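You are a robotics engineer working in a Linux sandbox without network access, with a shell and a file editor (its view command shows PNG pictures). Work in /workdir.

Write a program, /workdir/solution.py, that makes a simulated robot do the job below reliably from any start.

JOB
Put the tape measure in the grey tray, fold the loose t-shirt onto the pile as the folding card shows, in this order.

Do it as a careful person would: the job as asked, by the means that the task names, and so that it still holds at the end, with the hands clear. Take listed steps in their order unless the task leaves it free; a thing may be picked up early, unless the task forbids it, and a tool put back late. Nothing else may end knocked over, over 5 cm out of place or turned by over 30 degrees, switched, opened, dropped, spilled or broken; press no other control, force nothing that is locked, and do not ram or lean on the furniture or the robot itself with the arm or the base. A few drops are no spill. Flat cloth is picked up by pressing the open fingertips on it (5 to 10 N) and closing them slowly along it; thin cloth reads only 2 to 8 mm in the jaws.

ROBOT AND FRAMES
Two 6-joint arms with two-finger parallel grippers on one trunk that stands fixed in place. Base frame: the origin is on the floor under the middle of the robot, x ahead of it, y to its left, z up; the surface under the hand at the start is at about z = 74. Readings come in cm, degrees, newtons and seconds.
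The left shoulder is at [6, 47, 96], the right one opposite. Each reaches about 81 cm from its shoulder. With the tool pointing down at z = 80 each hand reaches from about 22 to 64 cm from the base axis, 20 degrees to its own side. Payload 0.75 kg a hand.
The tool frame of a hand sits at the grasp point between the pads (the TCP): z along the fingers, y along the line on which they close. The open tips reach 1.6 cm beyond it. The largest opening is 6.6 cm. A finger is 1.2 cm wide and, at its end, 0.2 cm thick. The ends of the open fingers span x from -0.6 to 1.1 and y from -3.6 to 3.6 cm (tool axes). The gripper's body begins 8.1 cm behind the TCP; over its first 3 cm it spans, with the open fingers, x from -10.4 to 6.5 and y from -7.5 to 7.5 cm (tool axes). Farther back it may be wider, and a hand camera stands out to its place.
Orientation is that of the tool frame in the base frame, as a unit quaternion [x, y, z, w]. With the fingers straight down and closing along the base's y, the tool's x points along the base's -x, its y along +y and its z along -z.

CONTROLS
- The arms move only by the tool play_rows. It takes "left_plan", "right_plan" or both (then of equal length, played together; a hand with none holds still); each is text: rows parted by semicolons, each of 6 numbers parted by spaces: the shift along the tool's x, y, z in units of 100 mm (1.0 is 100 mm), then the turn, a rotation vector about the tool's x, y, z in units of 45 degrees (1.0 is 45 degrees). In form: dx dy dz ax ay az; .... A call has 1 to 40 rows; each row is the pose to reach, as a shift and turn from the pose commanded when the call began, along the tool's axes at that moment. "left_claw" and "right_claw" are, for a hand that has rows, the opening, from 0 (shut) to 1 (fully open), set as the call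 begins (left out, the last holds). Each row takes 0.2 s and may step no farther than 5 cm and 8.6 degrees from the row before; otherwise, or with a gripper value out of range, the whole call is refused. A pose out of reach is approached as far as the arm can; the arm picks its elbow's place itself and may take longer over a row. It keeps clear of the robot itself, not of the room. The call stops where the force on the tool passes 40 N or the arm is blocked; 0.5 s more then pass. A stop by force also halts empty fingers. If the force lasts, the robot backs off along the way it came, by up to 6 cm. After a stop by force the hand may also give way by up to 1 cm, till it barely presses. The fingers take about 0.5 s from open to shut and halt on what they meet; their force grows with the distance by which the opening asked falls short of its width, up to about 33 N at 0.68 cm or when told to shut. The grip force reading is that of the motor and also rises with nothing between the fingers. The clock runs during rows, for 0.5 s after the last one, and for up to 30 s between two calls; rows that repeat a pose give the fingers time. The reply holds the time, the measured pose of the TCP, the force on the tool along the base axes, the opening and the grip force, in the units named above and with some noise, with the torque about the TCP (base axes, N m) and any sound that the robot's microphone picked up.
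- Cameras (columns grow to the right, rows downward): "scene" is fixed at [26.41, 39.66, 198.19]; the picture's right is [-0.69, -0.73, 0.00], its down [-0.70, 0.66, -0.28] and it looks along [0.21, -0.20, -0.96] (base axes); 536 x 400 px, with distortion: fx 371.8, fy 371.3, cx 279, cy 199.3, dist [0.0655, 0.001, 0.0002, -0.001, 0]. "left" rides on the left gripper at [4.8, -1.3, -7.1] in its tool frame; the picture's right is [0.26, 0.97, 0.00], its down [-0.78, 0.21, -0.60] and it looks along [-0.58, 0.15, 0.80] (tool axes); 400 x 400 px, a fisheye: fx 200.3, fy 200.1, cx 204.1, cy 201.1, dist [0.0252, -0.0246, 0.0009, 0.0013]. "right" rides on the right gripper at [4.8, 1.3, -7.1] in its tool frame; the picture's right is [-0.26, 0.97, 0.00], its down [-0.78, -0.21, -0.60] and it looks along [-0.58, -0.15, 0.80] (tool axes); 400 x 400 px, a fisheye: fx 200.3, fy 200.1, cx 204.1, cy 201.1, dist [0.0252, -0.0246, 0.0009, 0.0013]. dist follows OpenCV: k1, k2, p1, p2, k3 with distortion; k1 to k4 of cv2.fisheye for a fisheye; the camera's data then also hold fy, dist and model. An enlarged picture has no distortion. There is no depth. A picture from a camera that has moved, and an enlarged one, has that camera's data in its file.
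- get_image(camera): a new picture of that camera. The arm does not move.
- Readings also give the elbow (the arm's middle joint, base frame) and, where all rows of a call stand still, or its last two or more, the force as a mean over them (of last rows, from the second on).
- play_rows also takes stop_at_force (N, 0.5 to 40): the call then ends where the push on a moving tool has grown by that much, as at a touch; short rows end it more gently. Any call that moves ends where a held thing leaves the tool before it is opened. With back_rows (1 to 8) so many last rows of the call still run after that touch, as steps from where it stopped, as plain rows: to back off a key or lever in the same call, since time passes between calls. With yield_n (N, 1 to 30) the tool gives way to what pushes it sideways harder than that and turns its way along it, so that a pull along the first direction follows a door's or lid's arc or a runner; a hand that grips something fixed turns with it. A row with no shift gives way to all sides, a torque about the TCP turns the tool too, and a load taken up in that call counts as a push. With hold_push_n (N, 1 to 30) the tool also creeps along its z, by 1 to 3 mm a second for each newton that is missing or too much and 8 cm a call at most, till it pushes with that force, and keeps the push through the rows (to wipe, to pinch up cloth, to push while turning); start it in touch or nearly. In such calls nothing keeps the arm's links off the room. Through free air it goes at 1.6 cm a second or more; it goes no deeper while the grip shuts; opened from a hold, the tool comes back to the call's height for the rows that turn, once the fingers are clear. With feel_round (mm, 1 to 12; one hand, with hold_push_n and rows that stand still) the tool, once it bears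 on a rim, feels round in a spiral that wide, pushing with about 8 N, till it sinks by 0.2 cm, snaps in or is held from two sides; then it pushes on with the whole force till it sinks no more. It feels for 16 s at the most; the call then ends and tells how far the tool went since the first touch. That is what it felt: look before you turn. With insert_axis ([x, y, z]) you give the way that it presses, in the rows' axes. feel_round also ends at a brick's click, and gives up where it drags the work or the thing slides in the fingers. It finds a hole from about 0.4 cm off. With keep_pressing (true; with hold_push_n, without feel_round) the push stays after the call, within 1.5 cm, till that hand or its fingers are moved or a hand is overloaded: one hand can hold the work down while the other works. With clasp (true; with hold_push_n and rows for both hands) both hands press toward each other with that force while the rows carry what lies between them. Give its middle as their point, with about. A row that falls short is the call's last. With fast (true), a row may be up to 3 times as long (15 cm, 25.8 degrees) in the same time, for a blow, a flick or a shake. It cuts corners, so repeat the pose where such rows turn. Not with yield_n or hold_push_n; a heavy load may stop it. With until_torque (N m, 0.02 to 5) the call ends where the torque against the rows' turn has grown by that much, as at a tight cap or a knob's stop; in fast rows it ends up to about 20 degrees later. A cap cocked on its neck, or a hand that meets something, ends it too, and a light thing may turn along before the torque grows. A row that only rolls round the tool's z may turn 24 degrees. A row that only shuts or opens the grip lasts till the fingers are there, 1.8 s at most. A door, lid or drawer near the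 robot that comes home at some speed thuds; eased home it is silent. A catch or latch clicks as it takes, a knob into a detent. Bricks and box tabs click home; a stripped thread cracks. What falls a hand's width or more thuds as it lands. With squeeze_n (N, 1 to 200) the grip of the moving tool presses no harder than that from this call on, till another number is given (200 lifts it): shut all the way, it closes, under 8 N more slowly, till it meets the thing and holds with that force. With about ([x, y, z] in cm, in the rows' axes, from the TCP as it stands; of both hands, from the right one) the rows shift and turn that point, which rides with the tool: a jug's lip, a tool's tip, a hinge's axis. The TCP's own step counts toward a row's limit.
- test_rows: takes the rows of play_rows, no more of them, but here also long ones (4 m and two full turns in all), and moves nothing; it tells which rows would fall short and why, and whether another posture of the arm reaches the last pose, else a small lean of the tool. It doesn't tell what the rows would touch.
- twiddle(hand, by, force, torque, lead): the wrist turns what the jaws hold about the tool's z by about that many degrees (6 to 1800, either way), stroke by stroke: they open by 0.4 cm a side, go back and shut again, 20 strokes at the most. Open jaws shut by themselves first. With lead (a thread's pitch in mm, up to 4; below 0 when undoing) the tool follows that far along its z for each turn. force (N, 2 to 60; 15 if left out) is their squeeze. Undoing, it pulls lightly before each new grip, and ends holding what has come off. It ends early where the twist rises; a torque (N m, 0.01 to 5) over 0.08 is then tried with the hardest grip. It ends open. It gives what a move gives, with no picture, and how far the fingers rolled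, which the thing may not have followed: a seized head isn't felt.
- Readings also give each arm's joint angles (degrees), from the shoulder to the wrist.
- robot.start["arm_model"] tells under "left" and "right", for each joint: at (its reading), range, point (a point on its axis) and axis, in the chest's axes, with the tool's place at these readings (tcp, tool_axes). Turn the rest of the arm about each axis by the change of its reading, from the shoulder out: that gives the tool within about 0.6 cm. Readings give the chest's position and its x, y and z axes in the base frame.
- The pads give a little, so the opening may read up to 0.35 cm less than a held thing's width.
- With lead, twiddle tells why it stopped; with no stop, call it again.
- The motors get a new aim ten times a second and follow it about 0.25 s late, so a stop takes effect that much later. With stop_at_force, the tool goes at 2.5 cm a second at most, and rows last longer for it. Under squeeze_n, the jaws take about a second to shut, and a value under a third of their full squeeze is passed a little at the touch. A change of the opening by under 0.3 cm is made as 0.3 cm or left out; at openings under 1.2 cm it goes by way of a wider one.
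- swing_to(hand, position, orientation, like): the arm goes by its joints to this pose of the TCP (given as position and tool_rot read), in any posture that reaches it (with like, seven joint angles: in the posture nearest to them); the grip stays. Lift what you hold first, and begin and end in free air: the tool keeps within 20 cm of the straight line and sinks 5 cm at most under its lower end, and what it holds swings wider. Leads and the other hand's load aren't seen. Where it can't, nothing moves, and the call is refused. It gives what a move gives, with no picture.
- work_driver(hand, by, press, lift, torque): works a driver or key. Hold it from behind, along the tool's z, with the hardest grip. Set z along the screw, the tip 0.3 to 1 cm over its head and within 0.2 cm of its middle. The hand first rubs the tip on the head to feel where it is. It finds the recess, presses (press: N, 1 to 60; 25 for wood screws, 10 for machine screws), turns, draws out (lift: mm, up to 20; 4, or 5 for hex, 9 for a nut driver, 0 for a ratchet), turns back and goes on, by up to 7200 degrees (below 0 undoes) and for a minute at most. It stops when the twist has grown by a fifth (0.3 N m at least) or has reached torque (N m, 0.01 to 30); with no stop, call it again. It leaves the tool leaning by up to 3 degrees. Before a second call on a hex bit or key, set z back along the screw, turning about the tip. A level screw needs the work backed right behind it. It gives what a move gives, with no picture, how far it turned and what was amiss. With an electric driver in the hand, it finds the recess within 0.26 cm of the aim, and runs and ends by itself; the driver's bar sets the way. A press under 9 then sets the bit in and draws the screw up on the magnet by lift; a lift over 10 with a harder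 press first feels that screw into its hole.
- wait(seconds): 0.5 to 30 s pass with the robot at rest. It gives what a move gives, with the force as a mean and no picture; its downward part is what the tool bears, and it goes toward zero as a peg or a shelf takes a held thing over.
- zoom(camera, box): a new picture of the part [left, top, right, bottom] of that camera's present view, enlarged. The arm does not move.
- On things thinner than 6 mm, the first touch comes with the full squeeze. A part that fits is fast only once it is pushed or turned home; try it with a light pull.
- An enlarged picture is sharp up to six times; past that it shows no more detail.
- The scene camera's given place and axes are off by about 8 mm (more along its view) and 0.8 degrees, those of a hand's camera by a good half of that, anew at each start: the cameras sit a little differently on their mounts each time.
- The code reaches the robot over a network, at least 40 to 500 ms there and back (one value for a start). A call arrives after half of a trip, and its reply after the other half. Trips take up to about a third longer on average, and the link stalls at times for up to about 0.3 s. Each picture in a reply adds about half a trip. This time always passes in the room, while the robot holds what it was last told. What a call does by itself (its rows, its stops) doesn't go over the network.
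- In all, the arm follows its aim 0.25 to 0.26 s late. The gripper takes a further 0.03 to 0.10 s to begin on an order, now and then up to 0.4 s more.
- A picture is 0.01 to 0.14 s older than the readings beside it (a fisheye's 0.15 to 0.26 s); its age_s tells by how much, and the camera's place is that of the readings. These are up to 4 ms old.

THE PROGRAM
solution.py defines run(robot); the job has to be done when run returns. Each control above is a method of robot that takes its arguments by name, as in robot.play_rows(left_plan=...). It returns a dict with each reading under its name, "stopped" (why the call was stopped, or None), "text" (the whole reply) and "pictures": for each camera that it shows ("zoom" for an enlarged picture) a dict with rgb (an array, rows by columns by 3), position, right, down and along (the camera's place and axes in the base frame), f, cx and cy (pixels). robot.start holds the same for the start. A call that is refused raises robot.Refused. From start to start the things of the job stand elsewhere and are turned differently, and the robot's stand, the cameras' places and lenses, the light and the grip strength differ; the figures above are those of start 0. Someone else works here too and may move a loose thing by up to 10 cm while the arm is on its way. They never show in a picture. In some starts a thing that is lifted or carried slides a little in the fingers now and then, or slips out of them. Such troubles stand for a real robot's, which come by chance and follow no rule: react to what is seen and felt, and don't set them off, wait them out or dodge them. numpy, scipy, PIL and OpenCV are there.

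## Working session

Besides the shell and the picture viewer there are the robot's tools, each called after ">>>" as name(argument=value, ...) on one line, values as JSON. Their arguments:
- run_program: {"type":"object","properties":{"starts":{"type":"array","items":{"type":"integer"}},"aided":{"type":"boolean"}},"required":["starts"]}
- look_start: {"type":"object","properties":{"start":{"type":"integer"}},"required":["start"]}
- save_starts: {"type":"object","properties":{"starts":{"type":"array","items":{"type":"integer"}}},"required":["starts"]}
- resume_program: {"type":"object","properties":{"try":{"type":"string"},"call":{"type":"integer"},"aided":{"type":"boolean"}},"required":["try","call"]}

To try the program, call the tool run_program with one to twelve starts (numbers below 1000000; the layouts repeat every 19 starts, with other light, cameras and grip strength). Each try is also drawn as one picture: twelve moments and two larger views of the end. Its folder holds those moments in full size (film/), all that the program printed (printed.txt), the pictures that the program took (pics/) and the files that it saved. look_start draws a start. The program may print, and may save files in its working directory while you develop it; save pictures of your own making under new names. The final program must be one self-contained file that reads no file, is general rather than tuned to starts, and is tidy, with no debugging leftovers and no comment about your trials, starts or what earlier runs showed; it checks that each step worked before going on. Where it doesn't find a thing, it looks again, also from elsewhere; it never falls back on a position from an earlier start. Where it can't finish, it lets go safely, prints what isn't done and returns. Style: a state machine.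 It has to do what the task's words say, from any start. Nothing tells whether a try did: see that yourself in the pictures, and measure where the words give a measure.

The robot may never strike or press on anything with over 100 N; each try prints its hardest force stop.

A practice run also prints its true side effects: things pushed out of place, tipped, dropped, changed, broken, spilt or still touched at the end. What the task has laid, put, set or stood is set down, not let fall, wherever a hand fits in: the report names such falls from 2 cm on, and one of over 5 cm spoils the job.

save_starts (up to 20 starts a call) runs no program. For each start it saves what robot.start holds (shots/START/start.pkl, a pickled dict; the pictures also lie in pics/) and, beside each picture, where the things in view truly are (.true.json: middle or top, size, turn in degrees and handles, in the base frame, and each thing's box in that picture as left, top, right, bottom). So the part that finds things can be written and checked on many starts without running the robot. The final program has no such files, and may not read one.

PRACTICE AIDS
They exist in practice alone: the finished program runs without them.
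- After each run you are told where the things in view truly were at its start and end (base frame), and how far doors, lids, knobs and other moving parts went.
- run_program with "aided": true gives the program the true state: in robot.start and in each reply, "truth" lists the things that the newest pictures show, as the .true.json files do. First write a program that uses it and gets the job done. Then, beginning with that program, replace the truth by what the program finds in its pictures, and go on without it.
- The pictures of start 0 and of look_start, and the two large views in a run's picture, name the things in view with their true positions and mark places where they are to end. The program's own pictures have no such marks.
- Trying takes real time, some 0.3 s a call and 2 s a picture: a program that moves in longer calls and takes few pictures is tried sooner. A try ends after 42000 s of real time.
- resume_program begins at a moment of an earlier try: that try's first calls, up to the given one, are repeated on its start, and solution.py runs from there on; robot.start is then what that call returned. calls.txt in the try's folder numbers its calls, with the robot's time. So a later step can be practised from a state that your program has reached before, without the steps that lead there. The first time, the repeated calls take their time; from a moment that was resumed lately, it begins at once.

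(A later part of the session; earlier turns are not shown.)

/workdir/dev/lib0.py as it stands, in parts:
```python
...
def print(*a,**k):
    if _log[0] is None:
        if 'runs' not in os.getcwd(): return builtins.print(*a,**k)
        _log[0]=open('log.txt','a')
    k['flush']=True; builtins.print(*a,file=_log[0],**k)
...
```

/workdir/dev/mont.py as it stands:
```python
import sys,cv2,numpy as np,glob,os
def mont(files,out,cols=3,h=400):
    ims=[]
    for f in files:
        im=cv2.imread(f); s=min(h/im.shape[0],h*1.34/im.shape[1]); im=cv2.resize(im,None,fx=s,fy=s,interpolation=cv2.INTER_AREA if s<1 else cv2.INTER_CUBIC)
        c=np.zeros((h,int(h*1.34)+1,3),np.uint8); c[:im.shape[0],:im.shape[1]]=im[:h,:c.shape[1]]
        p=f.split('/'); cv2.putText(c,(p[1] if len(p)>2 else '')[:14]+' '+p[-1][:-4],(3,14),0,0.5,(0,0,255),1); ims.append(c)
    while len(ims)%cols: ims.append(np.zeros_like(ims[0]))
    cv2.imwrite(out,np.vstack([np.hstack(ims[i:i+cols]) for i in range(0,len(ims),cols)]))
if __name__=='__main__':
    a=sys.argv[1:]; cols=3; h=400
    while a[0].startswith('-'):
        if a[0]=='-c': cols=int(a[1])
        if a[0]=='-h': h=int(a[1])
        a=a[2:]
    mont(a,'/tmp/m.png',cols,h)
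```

View /tmp/m.png

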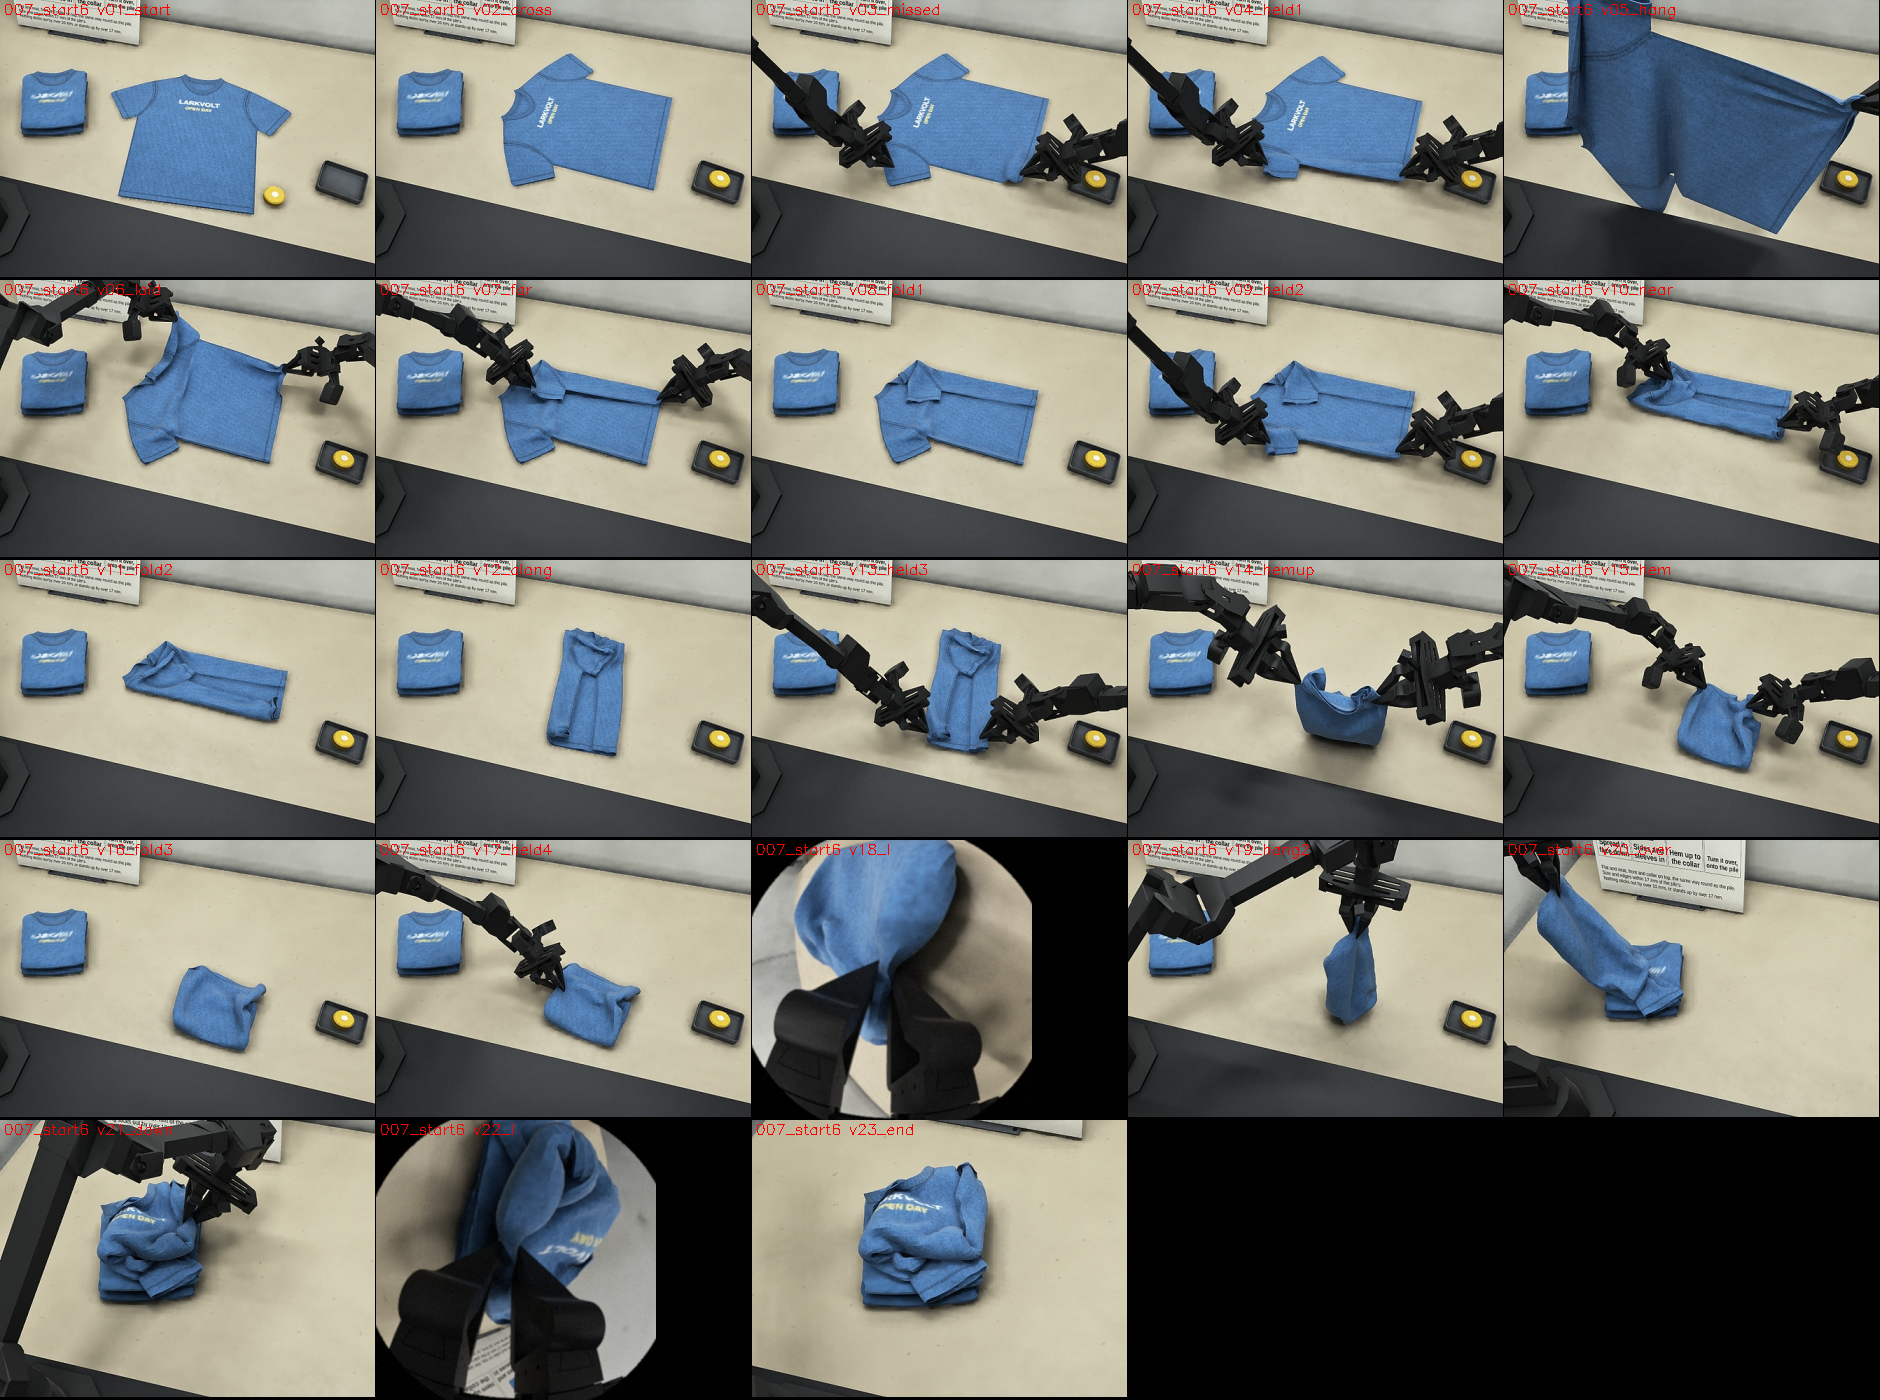

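```bash
cd /workdir; python3 dev/mont.py -c 5 -h 280 runs/007_start12/v*.png; cp /tmp/m.png /tmp/m1.png; python3 dev/mont.py -c 5 -h 280 runs/007_start10/v*.png; cp /tmp/m.png /tmp/m2.png
```

```text
(no output)
```

View /tmp/m1.png

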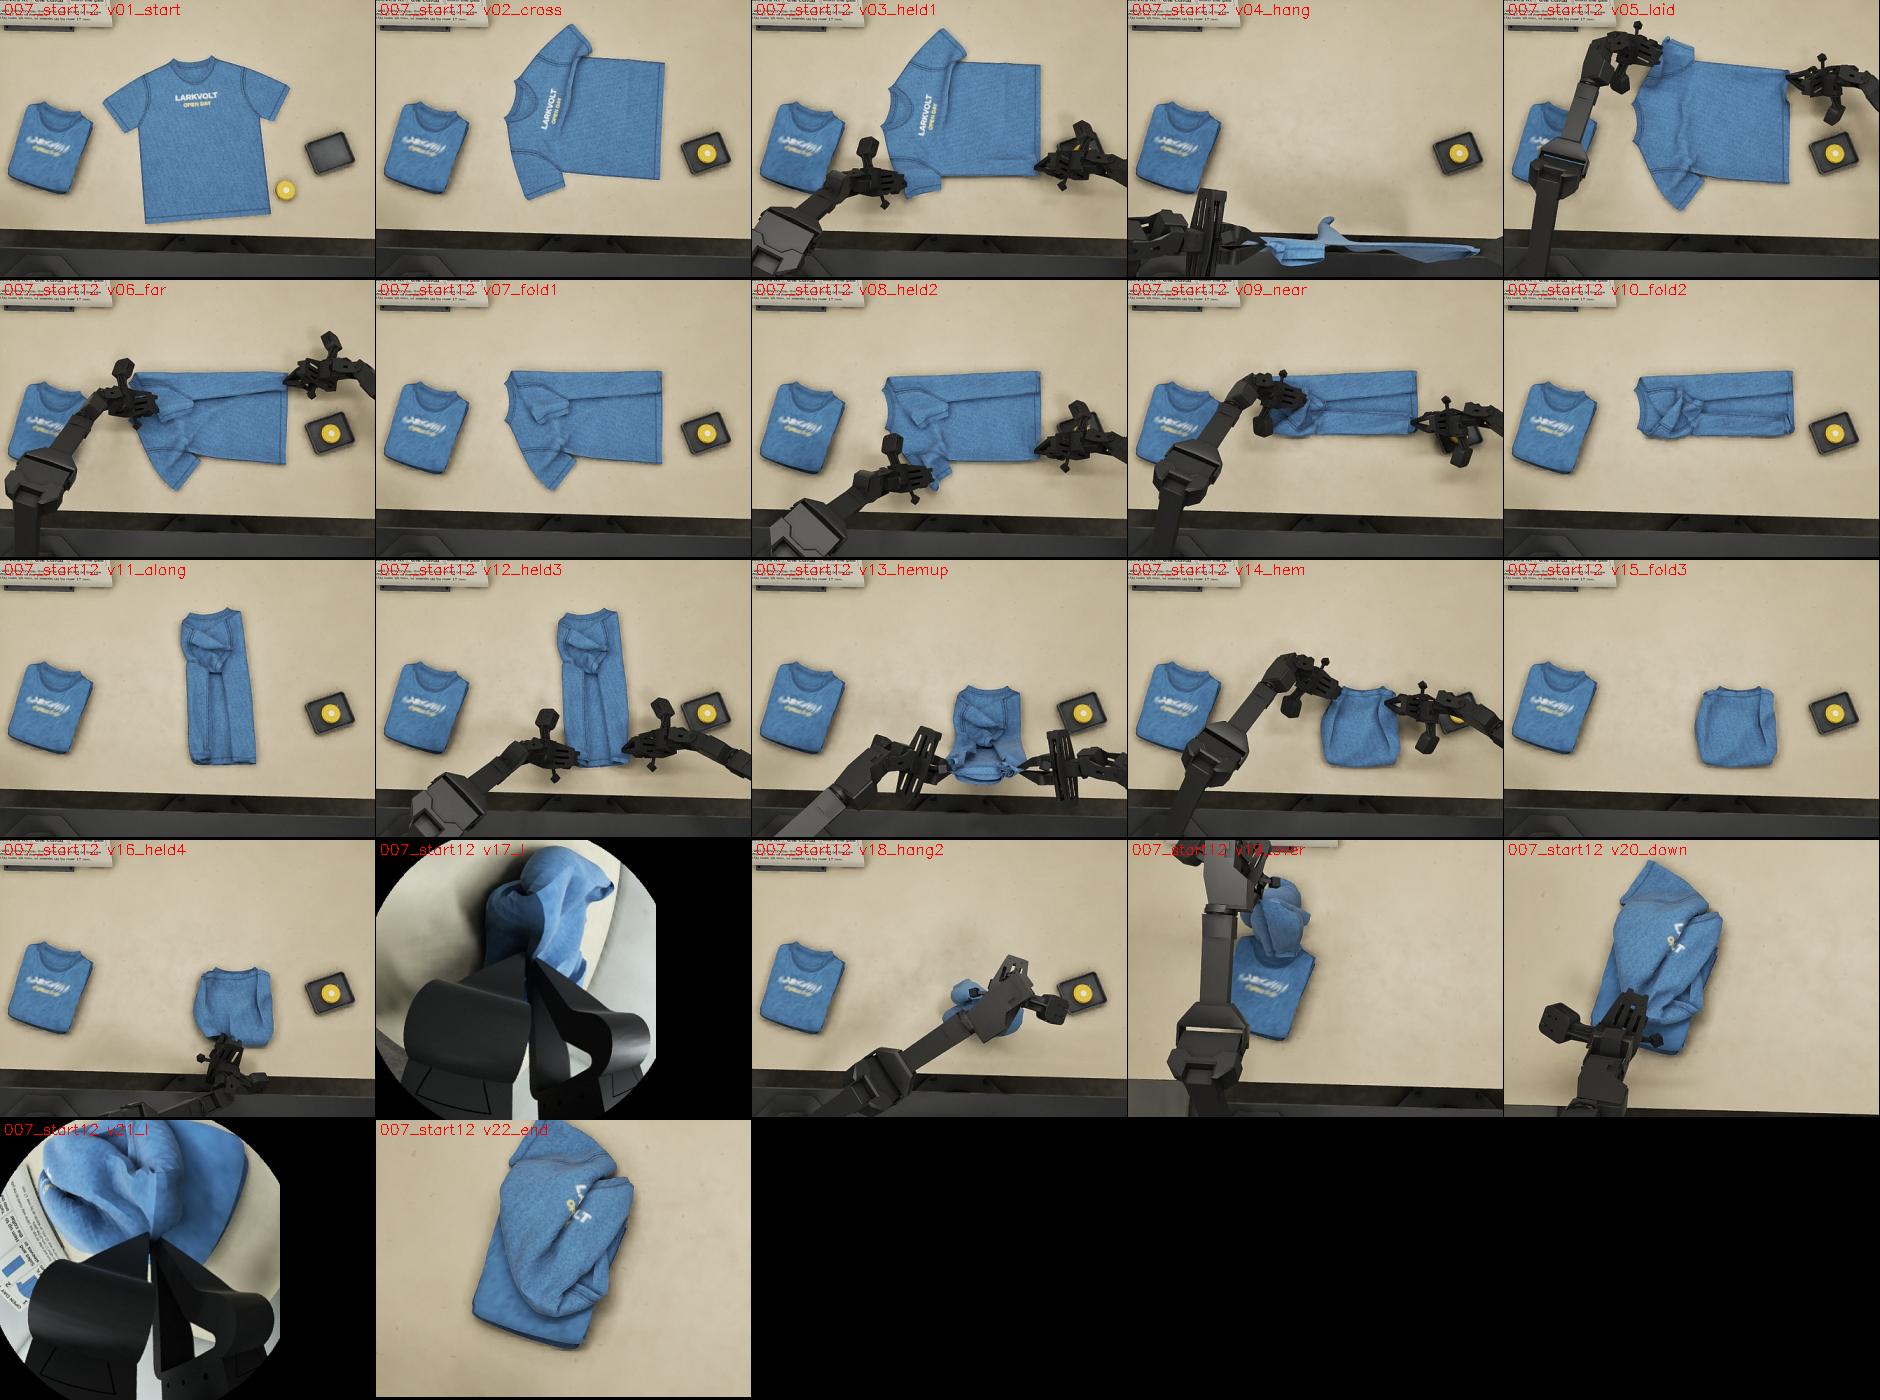

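View /tmp/m2.png

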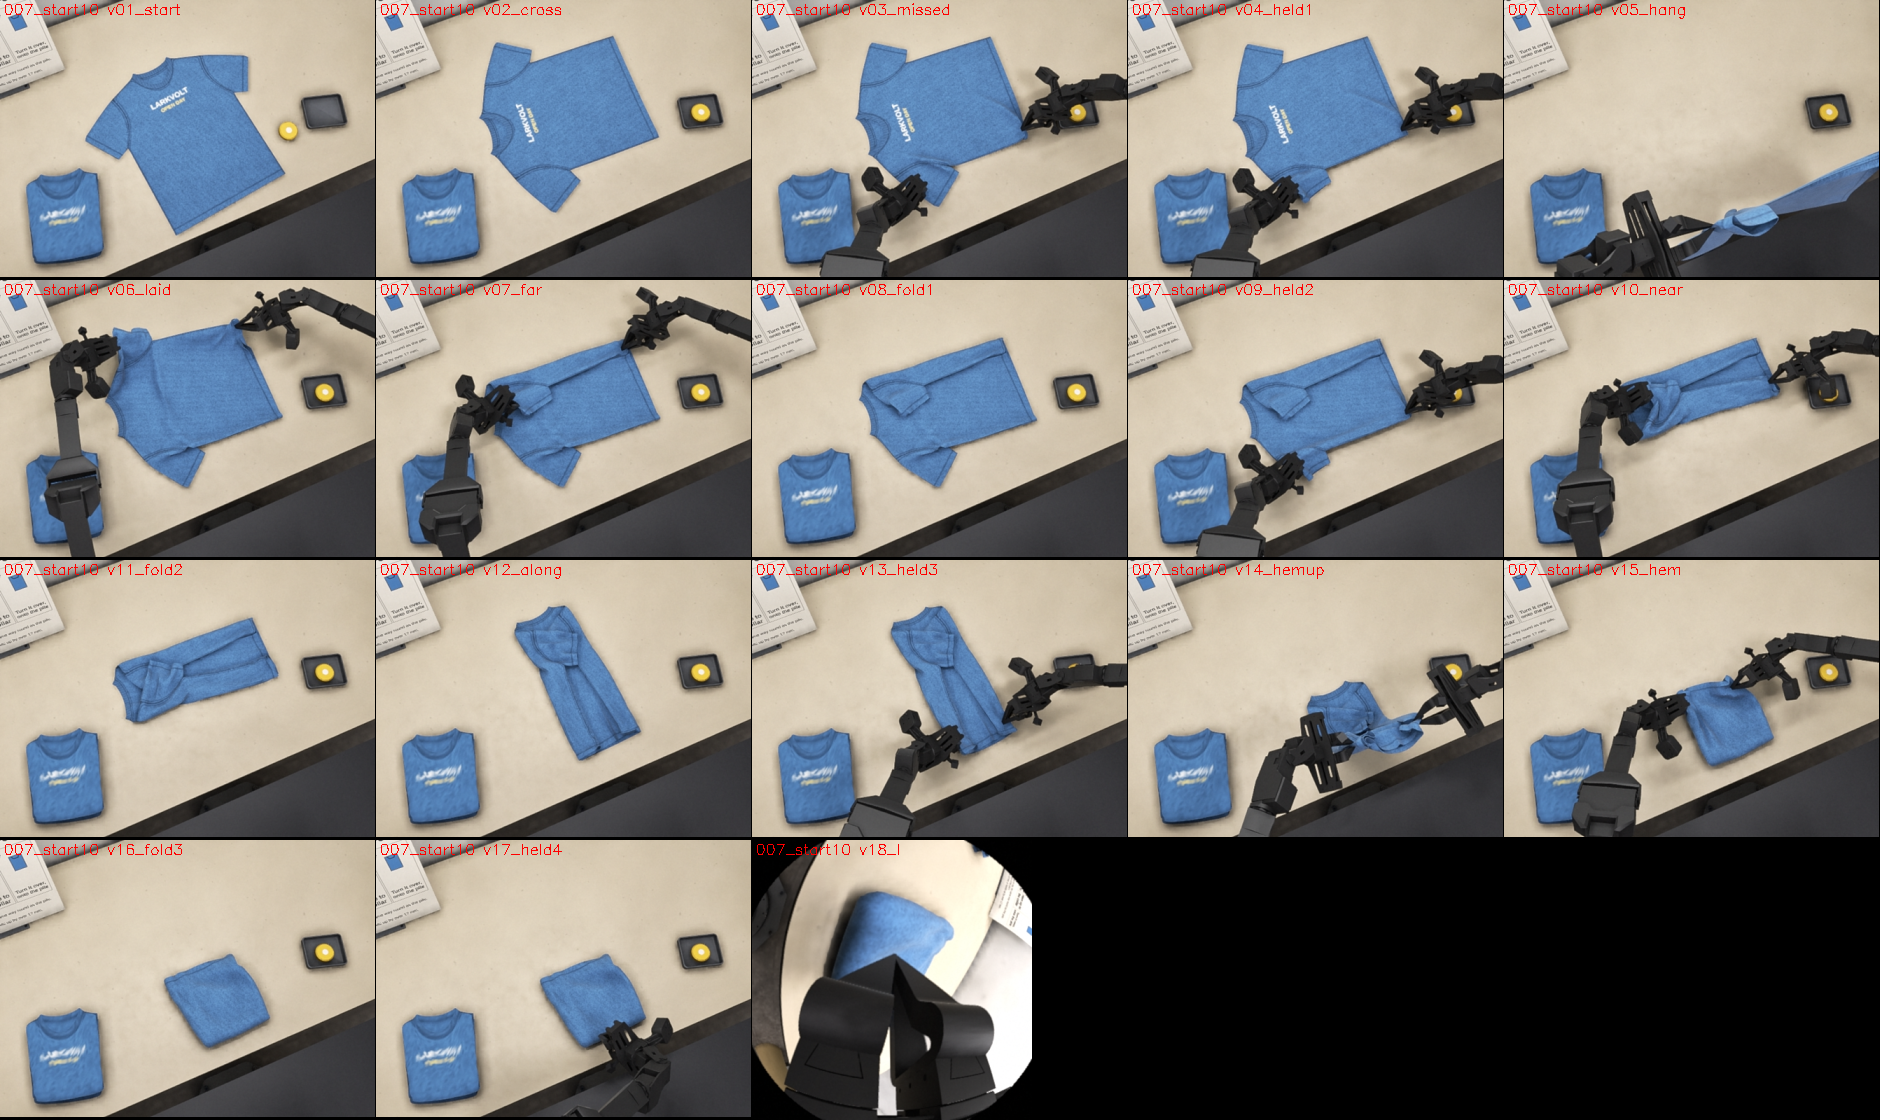

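```bash
cd /workdir; cat > dev/lg.py <<'E'
import sys,re
# compact log: lg.py dir [regex of tags]
t=open(sys.argv[1]+'/log.txt').read(); pat=sys.argv[2] if len(sys.argv)>2 else '.'
for blk in re.split(r'\n(?=[^ ])',t):
    L=blk.split('\n')
    if not re.search(pat,blk): continue
    o=L[0][:160]
    for l in L[1:]:
        m=re.match(r'\s+([lr]) tip=\[(.*?)\].*F=\[(.*?)\] w=(\S+) g=(\S+)',l)
        if m: o+=f" | {m[1]} {' '.join(f'{float(x):.1f}' for x in m[2].split())} F {m[3].replace(',','')} w{m[4]}"
        elif 'SHIRT' in l: o+=' top'+re.search(r"top_z': ([\d.]+)",l)[1]
        else: o+=' !'+l.strip()[:200]
    print(o.replace(' stop=None',''))
E
python3 dev/lg.py runs/007_start10; for s in 0 5; do echo == $s; python3 dev/lg.py runs/007_start$s 'stop=[^N]|tape|put|reach|MISS|POST' | cut -c1-330 | head -8; done
```

```text
Wed Dec 30 14:46:56 2026 ('scoop', 'pinch', 'scoop', 'T1') top74.8
#6 tape t=9.1 real=5 | l 13.2 72.9 97.4 F 0.8 3.6 0.1 w6.59 | r 38.2 -15.7 74.7 F -0.8 -1.8 5.4 w4.85
#9 put t=13.0 real=2 | l 13.2 72.9 97.4 F 0.4 3.0 -0.6 w6.59 | r 39.3 -27.0 76.1 F 1.3 1.4 2.8 w5.95
Frame([26.04  6.65],6.0)
#13 press t=19.6 real=44 | l 56.0 22.2 74.2 F -5.5 1.8 6.7 w5.0 | r 36.2 3.4 74.2 F -2.4 -3.7 2.3 w5.04
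#14 slid t=24.3 real=213 | l 42.5 16.4 74.1 F -4.5 4.6 6.1 w5.0 | r 58.1 -5.4 74.4 F -10.6 -7.6 6.4 w5.04 top74.8
Frame([ 53.34 -15.17],86.9)
{'left': (array([32.55, 22.35, 74.2 ]), np.float64(-73.13544633465794), np.float64(-90.0)), 'right': (array([ 39.2 , -14.12,  74.2 ]), np.float64(86.86455366534
#20 push t=33.7 real=4 | l 32.0 23.1 75.0 F -3.1 1.2 4.0 w3.0 | r 39.5 -14.5 75.2 F -4.7 -2.4 4.2 w3.04
#21 slide t=35.5 real=48 | l 33.6 17.8 74.7 F -2.6 2.9 3.4 w2.98 | r 39.6 -9.8 75.1 F -4.0 -2.3 3.1 w3.04
#22 close t=36.4 real=39 | l 33.5 17.8 74.6 F -3.8 3.5 3.8 w0.0 | r 39.7 -9.8 75.1 F -4.5 -2.7 3.6 w0.21
#23 raised t=37.4 real=45 | l 33.4 18.6 76.3 F 3.2 -2.7 -7.2 w0.0 | r 39.7 -10.8 76.0 F 5.5 3.6 -5.6 w0.21
MISSED top77.3
#26 off t=40.1 real=28 | l 31.5 24.1 85.2 F 0.7 -0.8 -3.1 w3.0 | r 39.3 -16.4 85.0 F 5.8 2.4 -3.7 w3.0
#29 push t=44.4 real=23 | l 33.7 20.1 74.0 F -0.1 -0.8 5.5 w3.99 | r 39.7 -11.9 74.1 F -1.5 -2.8 7.9 w4.01
#30 close t=45.4 real=26 | l 33.7 20.0 74.0 F -1.9 2.0 8.0 w0.25 | r 39.8 -11.7 74.1 F -3.3 -3.1 8.2 w0.3
#31 raised t=47.0 real=81 | l 33.4 19.9 76.3 F 3.2 -3.0 -1.0 w0.21 | r 39.4 -12.1 75.5 F 4.7 3.9 -5.1 w0.3 top77.9
mat {'left': (np.float64(33.96416957289464), np.float64(21.80614071016948)), 'right': (np.float64(2.3035158146592494), np.float64(14.119652396304039))}
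#33 up t=50.9 real=98 | l 21.0 20.9 124.2 F 0.4 -1.9 -4.4 w0.23 | r 20.9 -12.0 117.1 F 0.6 2.1 -2.7 w0.3 top128.6
#35 laid t=55.8 real=100 | l 70.3 19.5 83.7 F -14.5 2.7 1.6 w0.23 | r 64.3 -11.7 79.5 F -9.4 -4.6 3.1 w0.3 top86.1
Frame([ 53.36 -14.89],88.2)
cur {'left': (np.float64(34.88062747040316), np.float64(-15.876058189466594)), 'right': (np.float64(3.572387854160484), np.float64(-10.825527307163773))}
#37 arc t=58.9 real=76 | l 52.8 19.6 76.2 F 1.4 -1.4 0.1 w0.21 | r 58.7 -13.1 74.8 F -4.1 -0.1 -0.9 w0.29 top77.9
#40 off t=61.5 real=26 | l 51.5 24.9 83.9 F 5.4 -1.5 -3.8 w1.81 | r 58.4 -18.5 83.6 F 11.2 3.4 -5.2 w1.79 top77.1
Frame([ 52.29 -15.32],86.5)
#45 push t=70.2 real=43 | l 34.0 18.5 74.0 F -0.1 0.8 6.6 w4.01 | r 38.4 -12.5 74.1 F -3.4 -4.6 9.3 w3.97
#46 close t=75.8 real=203 | l 34.2 18.3 74.0 F -2.2 0.9 9.8 w0.36 | r 38.5 -12.3 74.1 F -4.8 -3.1 9.6 w0.4
#47 raised t=77.4 real=44 | l 33.7 18.4 76.1 F 2.9 -3.3 -3.2 w0.34 | r 38.1 -12.5 75.6 F 4.7 3.8 -4.1 w0.38 top78.2
mat {'left': (np.float64(32.57549945481584), np.float64(20.563092563666334)), 'right': (np.float64(1.9079742682495333), np.float64(14.277882372224946))}
#49 arc t=81.2 real=80 | l 54.8 17.2 76.4 F -9.3 1.7 2.5 w0.34 | r 46.9 -12.9 77.1 F -5.4 -2.0 1.8 w0.36 top78.8
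#52 off t=84.3 real=27 | l 54.5 23.1 83.9 F 3.7 -0.3 -5.3 w1.84 | r 46.8 -18.5 85.1 F 3.4 2.0 -4.3 w1.77 top77.5
Frame([ 52.79 -15.72],89.6)
#57 press t=92.3 real=26 | l 49.2 13.9 74.6 F -2.2 1.7 3.0 w5.04 | r 58.7 -6.0 74.6 F -12.1 -9.2 3.7 w4.96
#58 slid t=96.7 real=125 | l 59.5 9.0 74.7 F 10.0 -6.0 6.5 w5.04 | r 40.8 -0.7 74.3 F -6.5 -11.2 7.0 w4.98 top77.5
Frame([30.18  3.58],6.3)
#64 push t=106.2 real=4 | l 31.3 14.2 74.6 F -3.4 2.6 4.0 w3.04 | r 34.0 -5.9 75.0 F -3.0 -4.2 4.0 w2.96
#65 slide t=108.0 real=50 | l 31.6 9.6 74.8 F -3.2 4.0 1.8 w3.04 | r 33.6 -1.6 75.1 F -3.4 -4.5 3.7 w2.96
#66 close t=109.0 real=31 | l 31.7 9.5 74.8 F -2.4 2.9 4.3 w0.49 | r 33.6 -1.6 75.1 F -2.7 -3.7 1.9 w0.34
#67 raised t=110.0 real=33 | l 31.6 10.3 76.5 F 4.1 -4.1 -6.0 w0.49 | r 33.6 -2.4 75.8 F 4.9 5.8 -6.1 w0.34 top78.9
mat {'left': (np.float64(2.197018258180674), np.float64(6.496976818302571)), 'right': (np.float64(2.723189605735317), np.float64(-6.3544640381182615))}
#69 up t=112.4 real=63 | l 27.6 10.9 98.6 F -0.6 -0.5 -3.9 w0.47 | r 27.7 -2.9 98.7 F 0.2 0.1 -3.9 w0.32 top103.1
Frame([3.53 1.58],5.8)
#71 hem t=115.6 real=122 | l 43.4 11.9 77.7 F -4.5 3.9 2.6 w0.46 | r 44.1 -0.2 78.0 F -6.7 -5.7 3.1 w0.32 top80.6
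#74 off t=118.3 real=40 | l 43.0 17.3 85.8 F 4.6 -2.0 -3.7 w1.77 | r 44.9 -5.6 85.7 F 4.7 2.5 -4.2 w1.82 top79.1
{'name': 'blue t-shirt', 'centre': [36.9, 5.0, 75.4], 'corners': [[28.2, -4.9, 76.7], [48.2, -3.7, 75.3], [48.6, 16.1, 75.0], [27.4, 12.7, 75.9]], 'top_z': 79.1
pile [40.1 47.  77.1] -14.0 78.2 Frame([24.71  3.76],5.8)
#79 push t=126.7 real=2 | l 26.9 6.8 82.0 F -1.8 7.0 4.1 w3.95 | r 30.2 -58.1 98.1 F 4.0 -2.6 0.1 w1.82 !left hand out of reach, approached as far as the arm can: row 1 (row 1: the arm would meet the robot's body; short by 0.0 cm and 0.0 degrees)
#80 slide t=127.6 real=2 | l 27.8 6.8 81.9 F -1.7 5.6 2.7 w3.95 | r 30.2 -58.1 98.1 F 3.8 -1.7 -0.9 w1.82 !left hand out of reach, approached as far as the arm can: row 2 (row 2: the arm would meet the robot's body; short by 0.6 cm and 0.0 degrees)
#81 close t=128.6 real=2 | l 27.9 6.9 81.8 F -1.1 7.0 2.5 w0.0 | r 30.2 -58.1 98.1 F 3.6 -1.5 -1.0 w1.82
#82 raised t=129.4 real=2 | l 27.9 6.9 81.8 F -0.9 5.9 1.6 w0.0 | r 30.2 -58.1 98.1 F 3.7 -2.5 0.8 w1.82 !left hand out of reach, approached as far as the arm can: row 1 (row 1: the arm would meet the robot's body; short by 1.6 cm and 2.0 degrees) top79.1 !
== 0
#6 tape t=10.4 real=5 | l 12.9 72.8 97.0 F 1.3 4.3 0.7 w6.59 | r 29.4 -17.4 74.4 F 1.4 0.9 4.6 w4.85
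#9 put t=15.7 real=3 | l 12.9 72.8 97.0 F 0.7 3.6 -0.9 w6.59 | r 40.9 -30.4 74.9 F -2.6 -1.2 2.0 w5.92
MISSED top76.9
#66 slide t=128.2 real=4 stop=stopped in row 3 (left hand): the force on the tool passed its limit at 43 N (the readings are from after the stop); the commanded | l 30.2 12.3 75.6 F -1.6 -0.6 0.1 w3.0 | r 34.7 -6.8 75.8 F 3.8 6.1 -1.1 w3.0 !stops so far: 2, the hardest at 44 N | stopped in row 3 (left hand): the force on the too
MISSED top78.5
#75 close t=139.9 real=3 stop=stopped in row 1 (left hand): the force on the tool passed its limit at 49 N (the readings are from after the stop); the commanded | l 31.1 10.4 74.2 F -1.7 0.7 -1.6 w0.0 | r 34.5 -5.0 74.2 F 0.0 1.2 4.1 w0.0 !stops so far: 3, the hardest at 49 N | stopped in row 1 (left hand): the force on the tool
== 5
#6 tape t=10.3 real=5 | l 13.1 72.8 97.1 F 1.3 4.8 1.0 w6.6 | r 38.0 -13.1 74.5 F -1.3 -2.4 6.4 w4.89
#9 put t=15.5 real=2 | l 13.1 72.9 97.1 F -1.1 -2.2 -1.3 w6.6 | r 48.0 -25.9 75.2 F -7.5 -3.5 1.7 w5.97
MISSED top78.0
#66 close t=125.4 real=2 stop=stopped in row 1 (left hand): the force on the tool passed its limit at 44 N (the readings are from after the stop); the commanded | l 30.9 8.8 74.1 F -0.7 2.0 -0.3 w1.32 | r 34.9 -6.5 74.2 F 1.5 2.6 -0.2 w0.0 !stops so far: 1, the hardest at 44 N | stopped in row 1 (left hand): the force on the too
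```

```bash
cd /workdir; python3 dev/lg.py runs/007_start0 '#(5[0-9]|6[0-9]|7)' | cut -c1-420; echo; python3 dev/lg.py runs/007_start5 '#(5[0-9]|6[0-9]|7)' | cut -c1-300 | tail -7; for s in 0 5 6 8 10 12; do echo == $s; python3 dev/lg.py runs/007_start$s ' close ' | sed -E 's/F [^w]*//g' | cut -c1-110; done; python3 dev/mont.py -c 6 -h 230 runs/007_start0/v{02,06,08,11,12,13}*.png runs/007_start5/v{02,05,07,11,12,13}*.png runs/007_start8/v{02,06,08,11,13,16}*.png; ls runs/007_start{0,5,8}/v*.png | wc -l
```

```text
#50 arc t=94.1 real=75 | l 55.5 14.5 77.0 F -8.9 3.7 1.3 w0.11 | r 38.2 -11.2 77.1 F -2.7 -0.4 2.5 w0.22 !stops so far: 1, the hardest at 44 N top78.3
#53 off t=102.0 real=38 | l 54.8 19.9 84.6 F 5.5 -2.0 -4.1 w1.81 | r 38.0 -16.6 85.2 F 3.6 2.7 -4.4 w1.81 !stops so far: 1, the hardest at 44 N top77.8
#58 press t=111.8 real=44 | l 46.0 7.9 74.6 F 0.7 -1.3 5.5 w5.0 | r 49.9 -13.0 74.5 F -3.3 -3.8 2.5 w5.03 !stops so far: 1, the hardest at 44 N
#59 slid t=115.7 real=105 | l 58.8 8.3 74.5 F 3.2 -3.9 3.7 w5.0 | r 40.9 -0.8 74.5 F -7.0 -10.3 6.0 w5.0 !stops so far: 1, the hardest at 44 N top78.5
#65 push t=126.8 real=3 | l 30.0 12.5 75.5 F -0.5 0.0 2.7 w2.96 | r 34.5 -7.8 75.7 F -2.7 -3.4 3.9 w3.0 !stops so far: 1, the hardest at 44 N
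#66 slide t=128.2 real=4 stop=stopped in row 3 (left hand): the force on the tool passed its limit at 43 N (the readings are from after the stop); the commanded | l 30.2 12.3 75.6 F -1.6 -0.6 0.1 w3.0 | r 34.7 -6.8 75.8 F 3.8 6.1 -1.1 w3.0 !stops so far: 2, the hardest at 44 N | stopped in row 3 (left hand): the force on the tool passed its limit at 43 N (the readings are from after the stop); the commanded pose is n
#67 close t=129.3 real=3 | l 30.2 12.3 75.5 F -0.8 -0.7 -0.4 w0.0 | r 34.9 -7.2 75.7 F 2.6 2.4 -2.1 w0.0 !stops so far: 2, the hardest at 44 N
#68 raised t=130.3 real=2 | l 30.1 13.3 76.5 F 2.4 -4.4 -4.8 w0.0 | r 34.9 -8.2 76.3 F 4.1 4.8 -6.1 w0.0 !stops so far: 2, the hardest at 44 N
#71 off t=133.8 real=4 | l 28.5 18.9 85.4 F 0.0 -0.6 -5.1 w3.0 | r 35.7 -13.9 85.3 F 2.2 1.8 -4.5 w3.0 !stops so far: 2, the hardest at 44 N
#74 push t=138.7 real=3 | l 31.2 9.7 74.3 F -2.0 7.6 16.8 w4.03 | r 34.8 -5.5 74.2 F -2.1 -10.4 9.8 w4.0 !stops so far: 2, the hardest at 44 N
#75 close t=139.9 real=3 stop=stopped in row 1 (left hand): the force on the tool passed its limit at 49 N (the readings are from after the stop); the commanded | l 31.1 10.4 74.2 F -1.7 0.7 -1.6 w0.0 | r 34.5 -5.0 74.2 F 0.0 1.2 4.1 w0.0 !stops so far: 3, the hardest at 49 N | stopped in row 1 (left hand): the force on the tool passed its limit at 49 N (the readings are from after the stop); the commanded pose is no
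#76 raised t=141.9 real=5 | l 31.0 10.3 76.6 F 3.5 -4.7 -4.0 w0.0 | r 34.5 -5.0 76.4 F 4.8 5.1 -4.8 w0.0 !stops so far: 3, the hardest at 49 N !

#57 slide t=114.0 real=5 | l 30.7 6.7 75.8 F -2.3 4.7 3.5 w3.03 | r 33.8 -4.9 76.0 F -4.9 -3.9 3.8 w3.03
#58 close t=115.1 real=3 | l 30.7 6.6 75.8 F -2.1 1.6 3.4 w0.0 | r 33.8 -5.0 76.0 F -4.9 -4.9 3.4 w0.0
#59 raised t=116.2 real=3 | l 30.2 7.5 76.1 F 2.5 -4.1 -6.0 w0.0 | r 34.0 -5.8 76.1 F 5.1 5.2 -5.4 w0.0
#62 off t=119.6 real=4 | l 29.1 12.9 85.4 F 4.1 -4.9 -3.3 w3.0 | r 35.2 -11.3 85.0 F 4.2 2.2 -5.7 w3.0
#65 push t=124.4 real=2 | l 30.9 8.4 74.1 F -5.2 8.5 12.9 w4.05 | r 35.1 -6.8 74.2 F -3.6 -10.7 7.7 w3.99
#66 close t=125.4 real=2 stop=stopped in row 1 (left hand): the force on the tool passed its limit at 44 N (the readings are from after the stop); the commanded | l 30.9 8.8 74.1 F -0.7 2.0 -0.3 w1.32 | r 34.9 -6.5 74.2 F 1.5 2.6 -0.2 w0.0 !stops so far: 1, the hardest at 44 N | stopped in row 1 (le
#67 raised t=127.5 real=4 | l 30.7 8.8 76.6 F 3.7 -3.6 -5.0 w0.0 | r 34.8 -6.4 76.6 F 4.4 4.4 -4.9 w0.0 !stops so far: 1, the hardest at 44 N !
== 0
#22 close t=42.2 real=62 | l 31.9 17.6 76.2 w0.0 | r 37.1 -4.8 75.8 w0.18
#30 close t=57.4 real=187 | l 32.5 18.7 74.3 w0.44 | r 37.4 -6.0 74.3 w0.33
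#47 close t=88.7 real=24 | l 34.0 20.1 75.8 w0.11 | r 34.4 -9.2 75.7 w0.22 !stops so far: 1, the hardest at 44
#67 close t=129.3 real=3 | l 30.2 12.3 75.5 w0.0 | r 34.9 -7.2 75.7 w0.0 !stops so far: 2, the hardest at 44 N
#75 close t=139.9 real=3 stop=stopped in row 1 (left hand): the force on the tool passed its limit at 49 N (th
== 5
#21 close t=45.0 real=251 | l 32.5 19.5 74.2 w0.42 | r 38.7 -9.1 74.3 w0.36
#38 close t=75.0 real=26 | l 35.2 19.6 75.4 w0.27 | r 36.5 -8.5 75.9 w0.21
#58 close t=115.1 real=3 | l 30.7 6.6 75.8 w0.0 | r 33.8 -5.0 76.0 w0.0
#66 close t=125.4 real=2 stop=stopped in row 1 (left hand): the force on the tool passed its limit at 44 N (th
== 6
#22 close t=36.0 real=66 | l 32.5 17.6 75.4 w0.0 | r 38.1 -10.6 74.7 w0.18 !head pan, tilt: [15.2, 62.3]
#30 close t=50.7 real=204 | l 32.6 19.1 74.0 w0.39 | r 38.6 -12.5 74.1 w0.24 !head pan, tilt: [15.2, 62.3]
#46 close t=81.4 real=135 | l 33.5 18.6 74.0 w0.36 | r 39.7 -11.2 74.1 w0.31 !head pan, tilt: [15.2, 62.3]
#66 close t=123.5 real=65 | l 32.8 9.0 75.1 w0.25 | r 34.5 -1.2 74.5 w0.48 !head pan, tilt: [15.2, 62.3]
#80 close t=143.2 real=18 | l 39.4 8.5 74.3 w0.77 | r 30.5 -58.4 97.9 w1.76 !head pan, tilt: [15.2, 62.3]
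== 8
#22 close t=45.5 real=65 | l 33.0 17.9 75.5 w0.21 | r 39.2 -9.1 74.4 w0.3
#39 close t=79.7 real=42 | l 30.6 12.6 75.6 w0.18 | r 40.7 -13.2 74.3 w0.3
#58 close t=118.7 real=42 | l 32.4 9.2 74.7 w0.18 | r 35.3 -7.5 73.8 w0.0
#66 close t=131.5 real=38 | l 32.3 8.4 74.8 w0.27 | r 34.9 -5.7 74.2 w0.18
#84 close t=169.7 real=18 | l 30.2 7.8 81.9 w0.0 | r 39.2 -0.1 75.3 w3.3
== 10
#22 close t=36.4 real=39 | l 33.5 17.8 74.6 w0.0 | r 39.7 -9.8 75.1 w0.21
#30 close t=45.4 real=26 | l 33.7 20.0 74.0 w0.25 | r 39.8 -11.7 74.1 w0.3
#46 close t=75.8 real=203 | l 34.2 18.3 74.0 w0.36 | r 38.5 -12.3 74.1 w0.4
#66 close t=109.0 real=31 | l 31.7 9.5 74.8 w0.49 | r 33.6 -1.6 75.1 w0.34
#81 close t=128.6 real=2 | l 27.9 6.9 81.8 w0.0 | r 30.2 -58.1 98.1 w1.82
== 12
#21 close t=38.0 real=79 | l 34.9 22.1 74.3 w0.28 | r 39.6 -12.1 74.1 w0.32
#37 close t=65.6 real=44 | l 32.1 15.5 74.3 w0.35 | r 38.6 -12.2 74.1 w0.32
#57 close t=99.9 real=25 | l 31.6 9.1 75.3 w0.35 | r 33.2 -1.9 74.8 w0.45
#71 close t=119.9 real=41 | l 31.8 3.1 74.8 w0.32 | r 30.5 -58.5 97.9 w1.78
43[ WARN:0@0.118] global loadsave.cpp:275 findDecoder imread_('runs/007_start5/v13*.png'): can't open/read file: check file path/integrity
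Traceback (most recent call last):
  File "/workdir/dev/mont.py", line 16, in <module>
    mont(a,'/tmp/m.png',cols,h)
    ~~~~^^^^^^^^^^^^^^^^^^^^^^^
  File "/workdir/dev/mont.py", line 5, in mont
    im=cv2.imread(f); s=min(h/im.shape[0],h*1.34/im.shape[1]); im=cv2.resize(im,None,fx=s,fy=s,interpolation=cv2.INTER_AREA if s<1 else cv2.INTER_CUBIC)
                              ^^^^^^^^
AttributeError: 'NoneType' object has no attribute 'shape'
```

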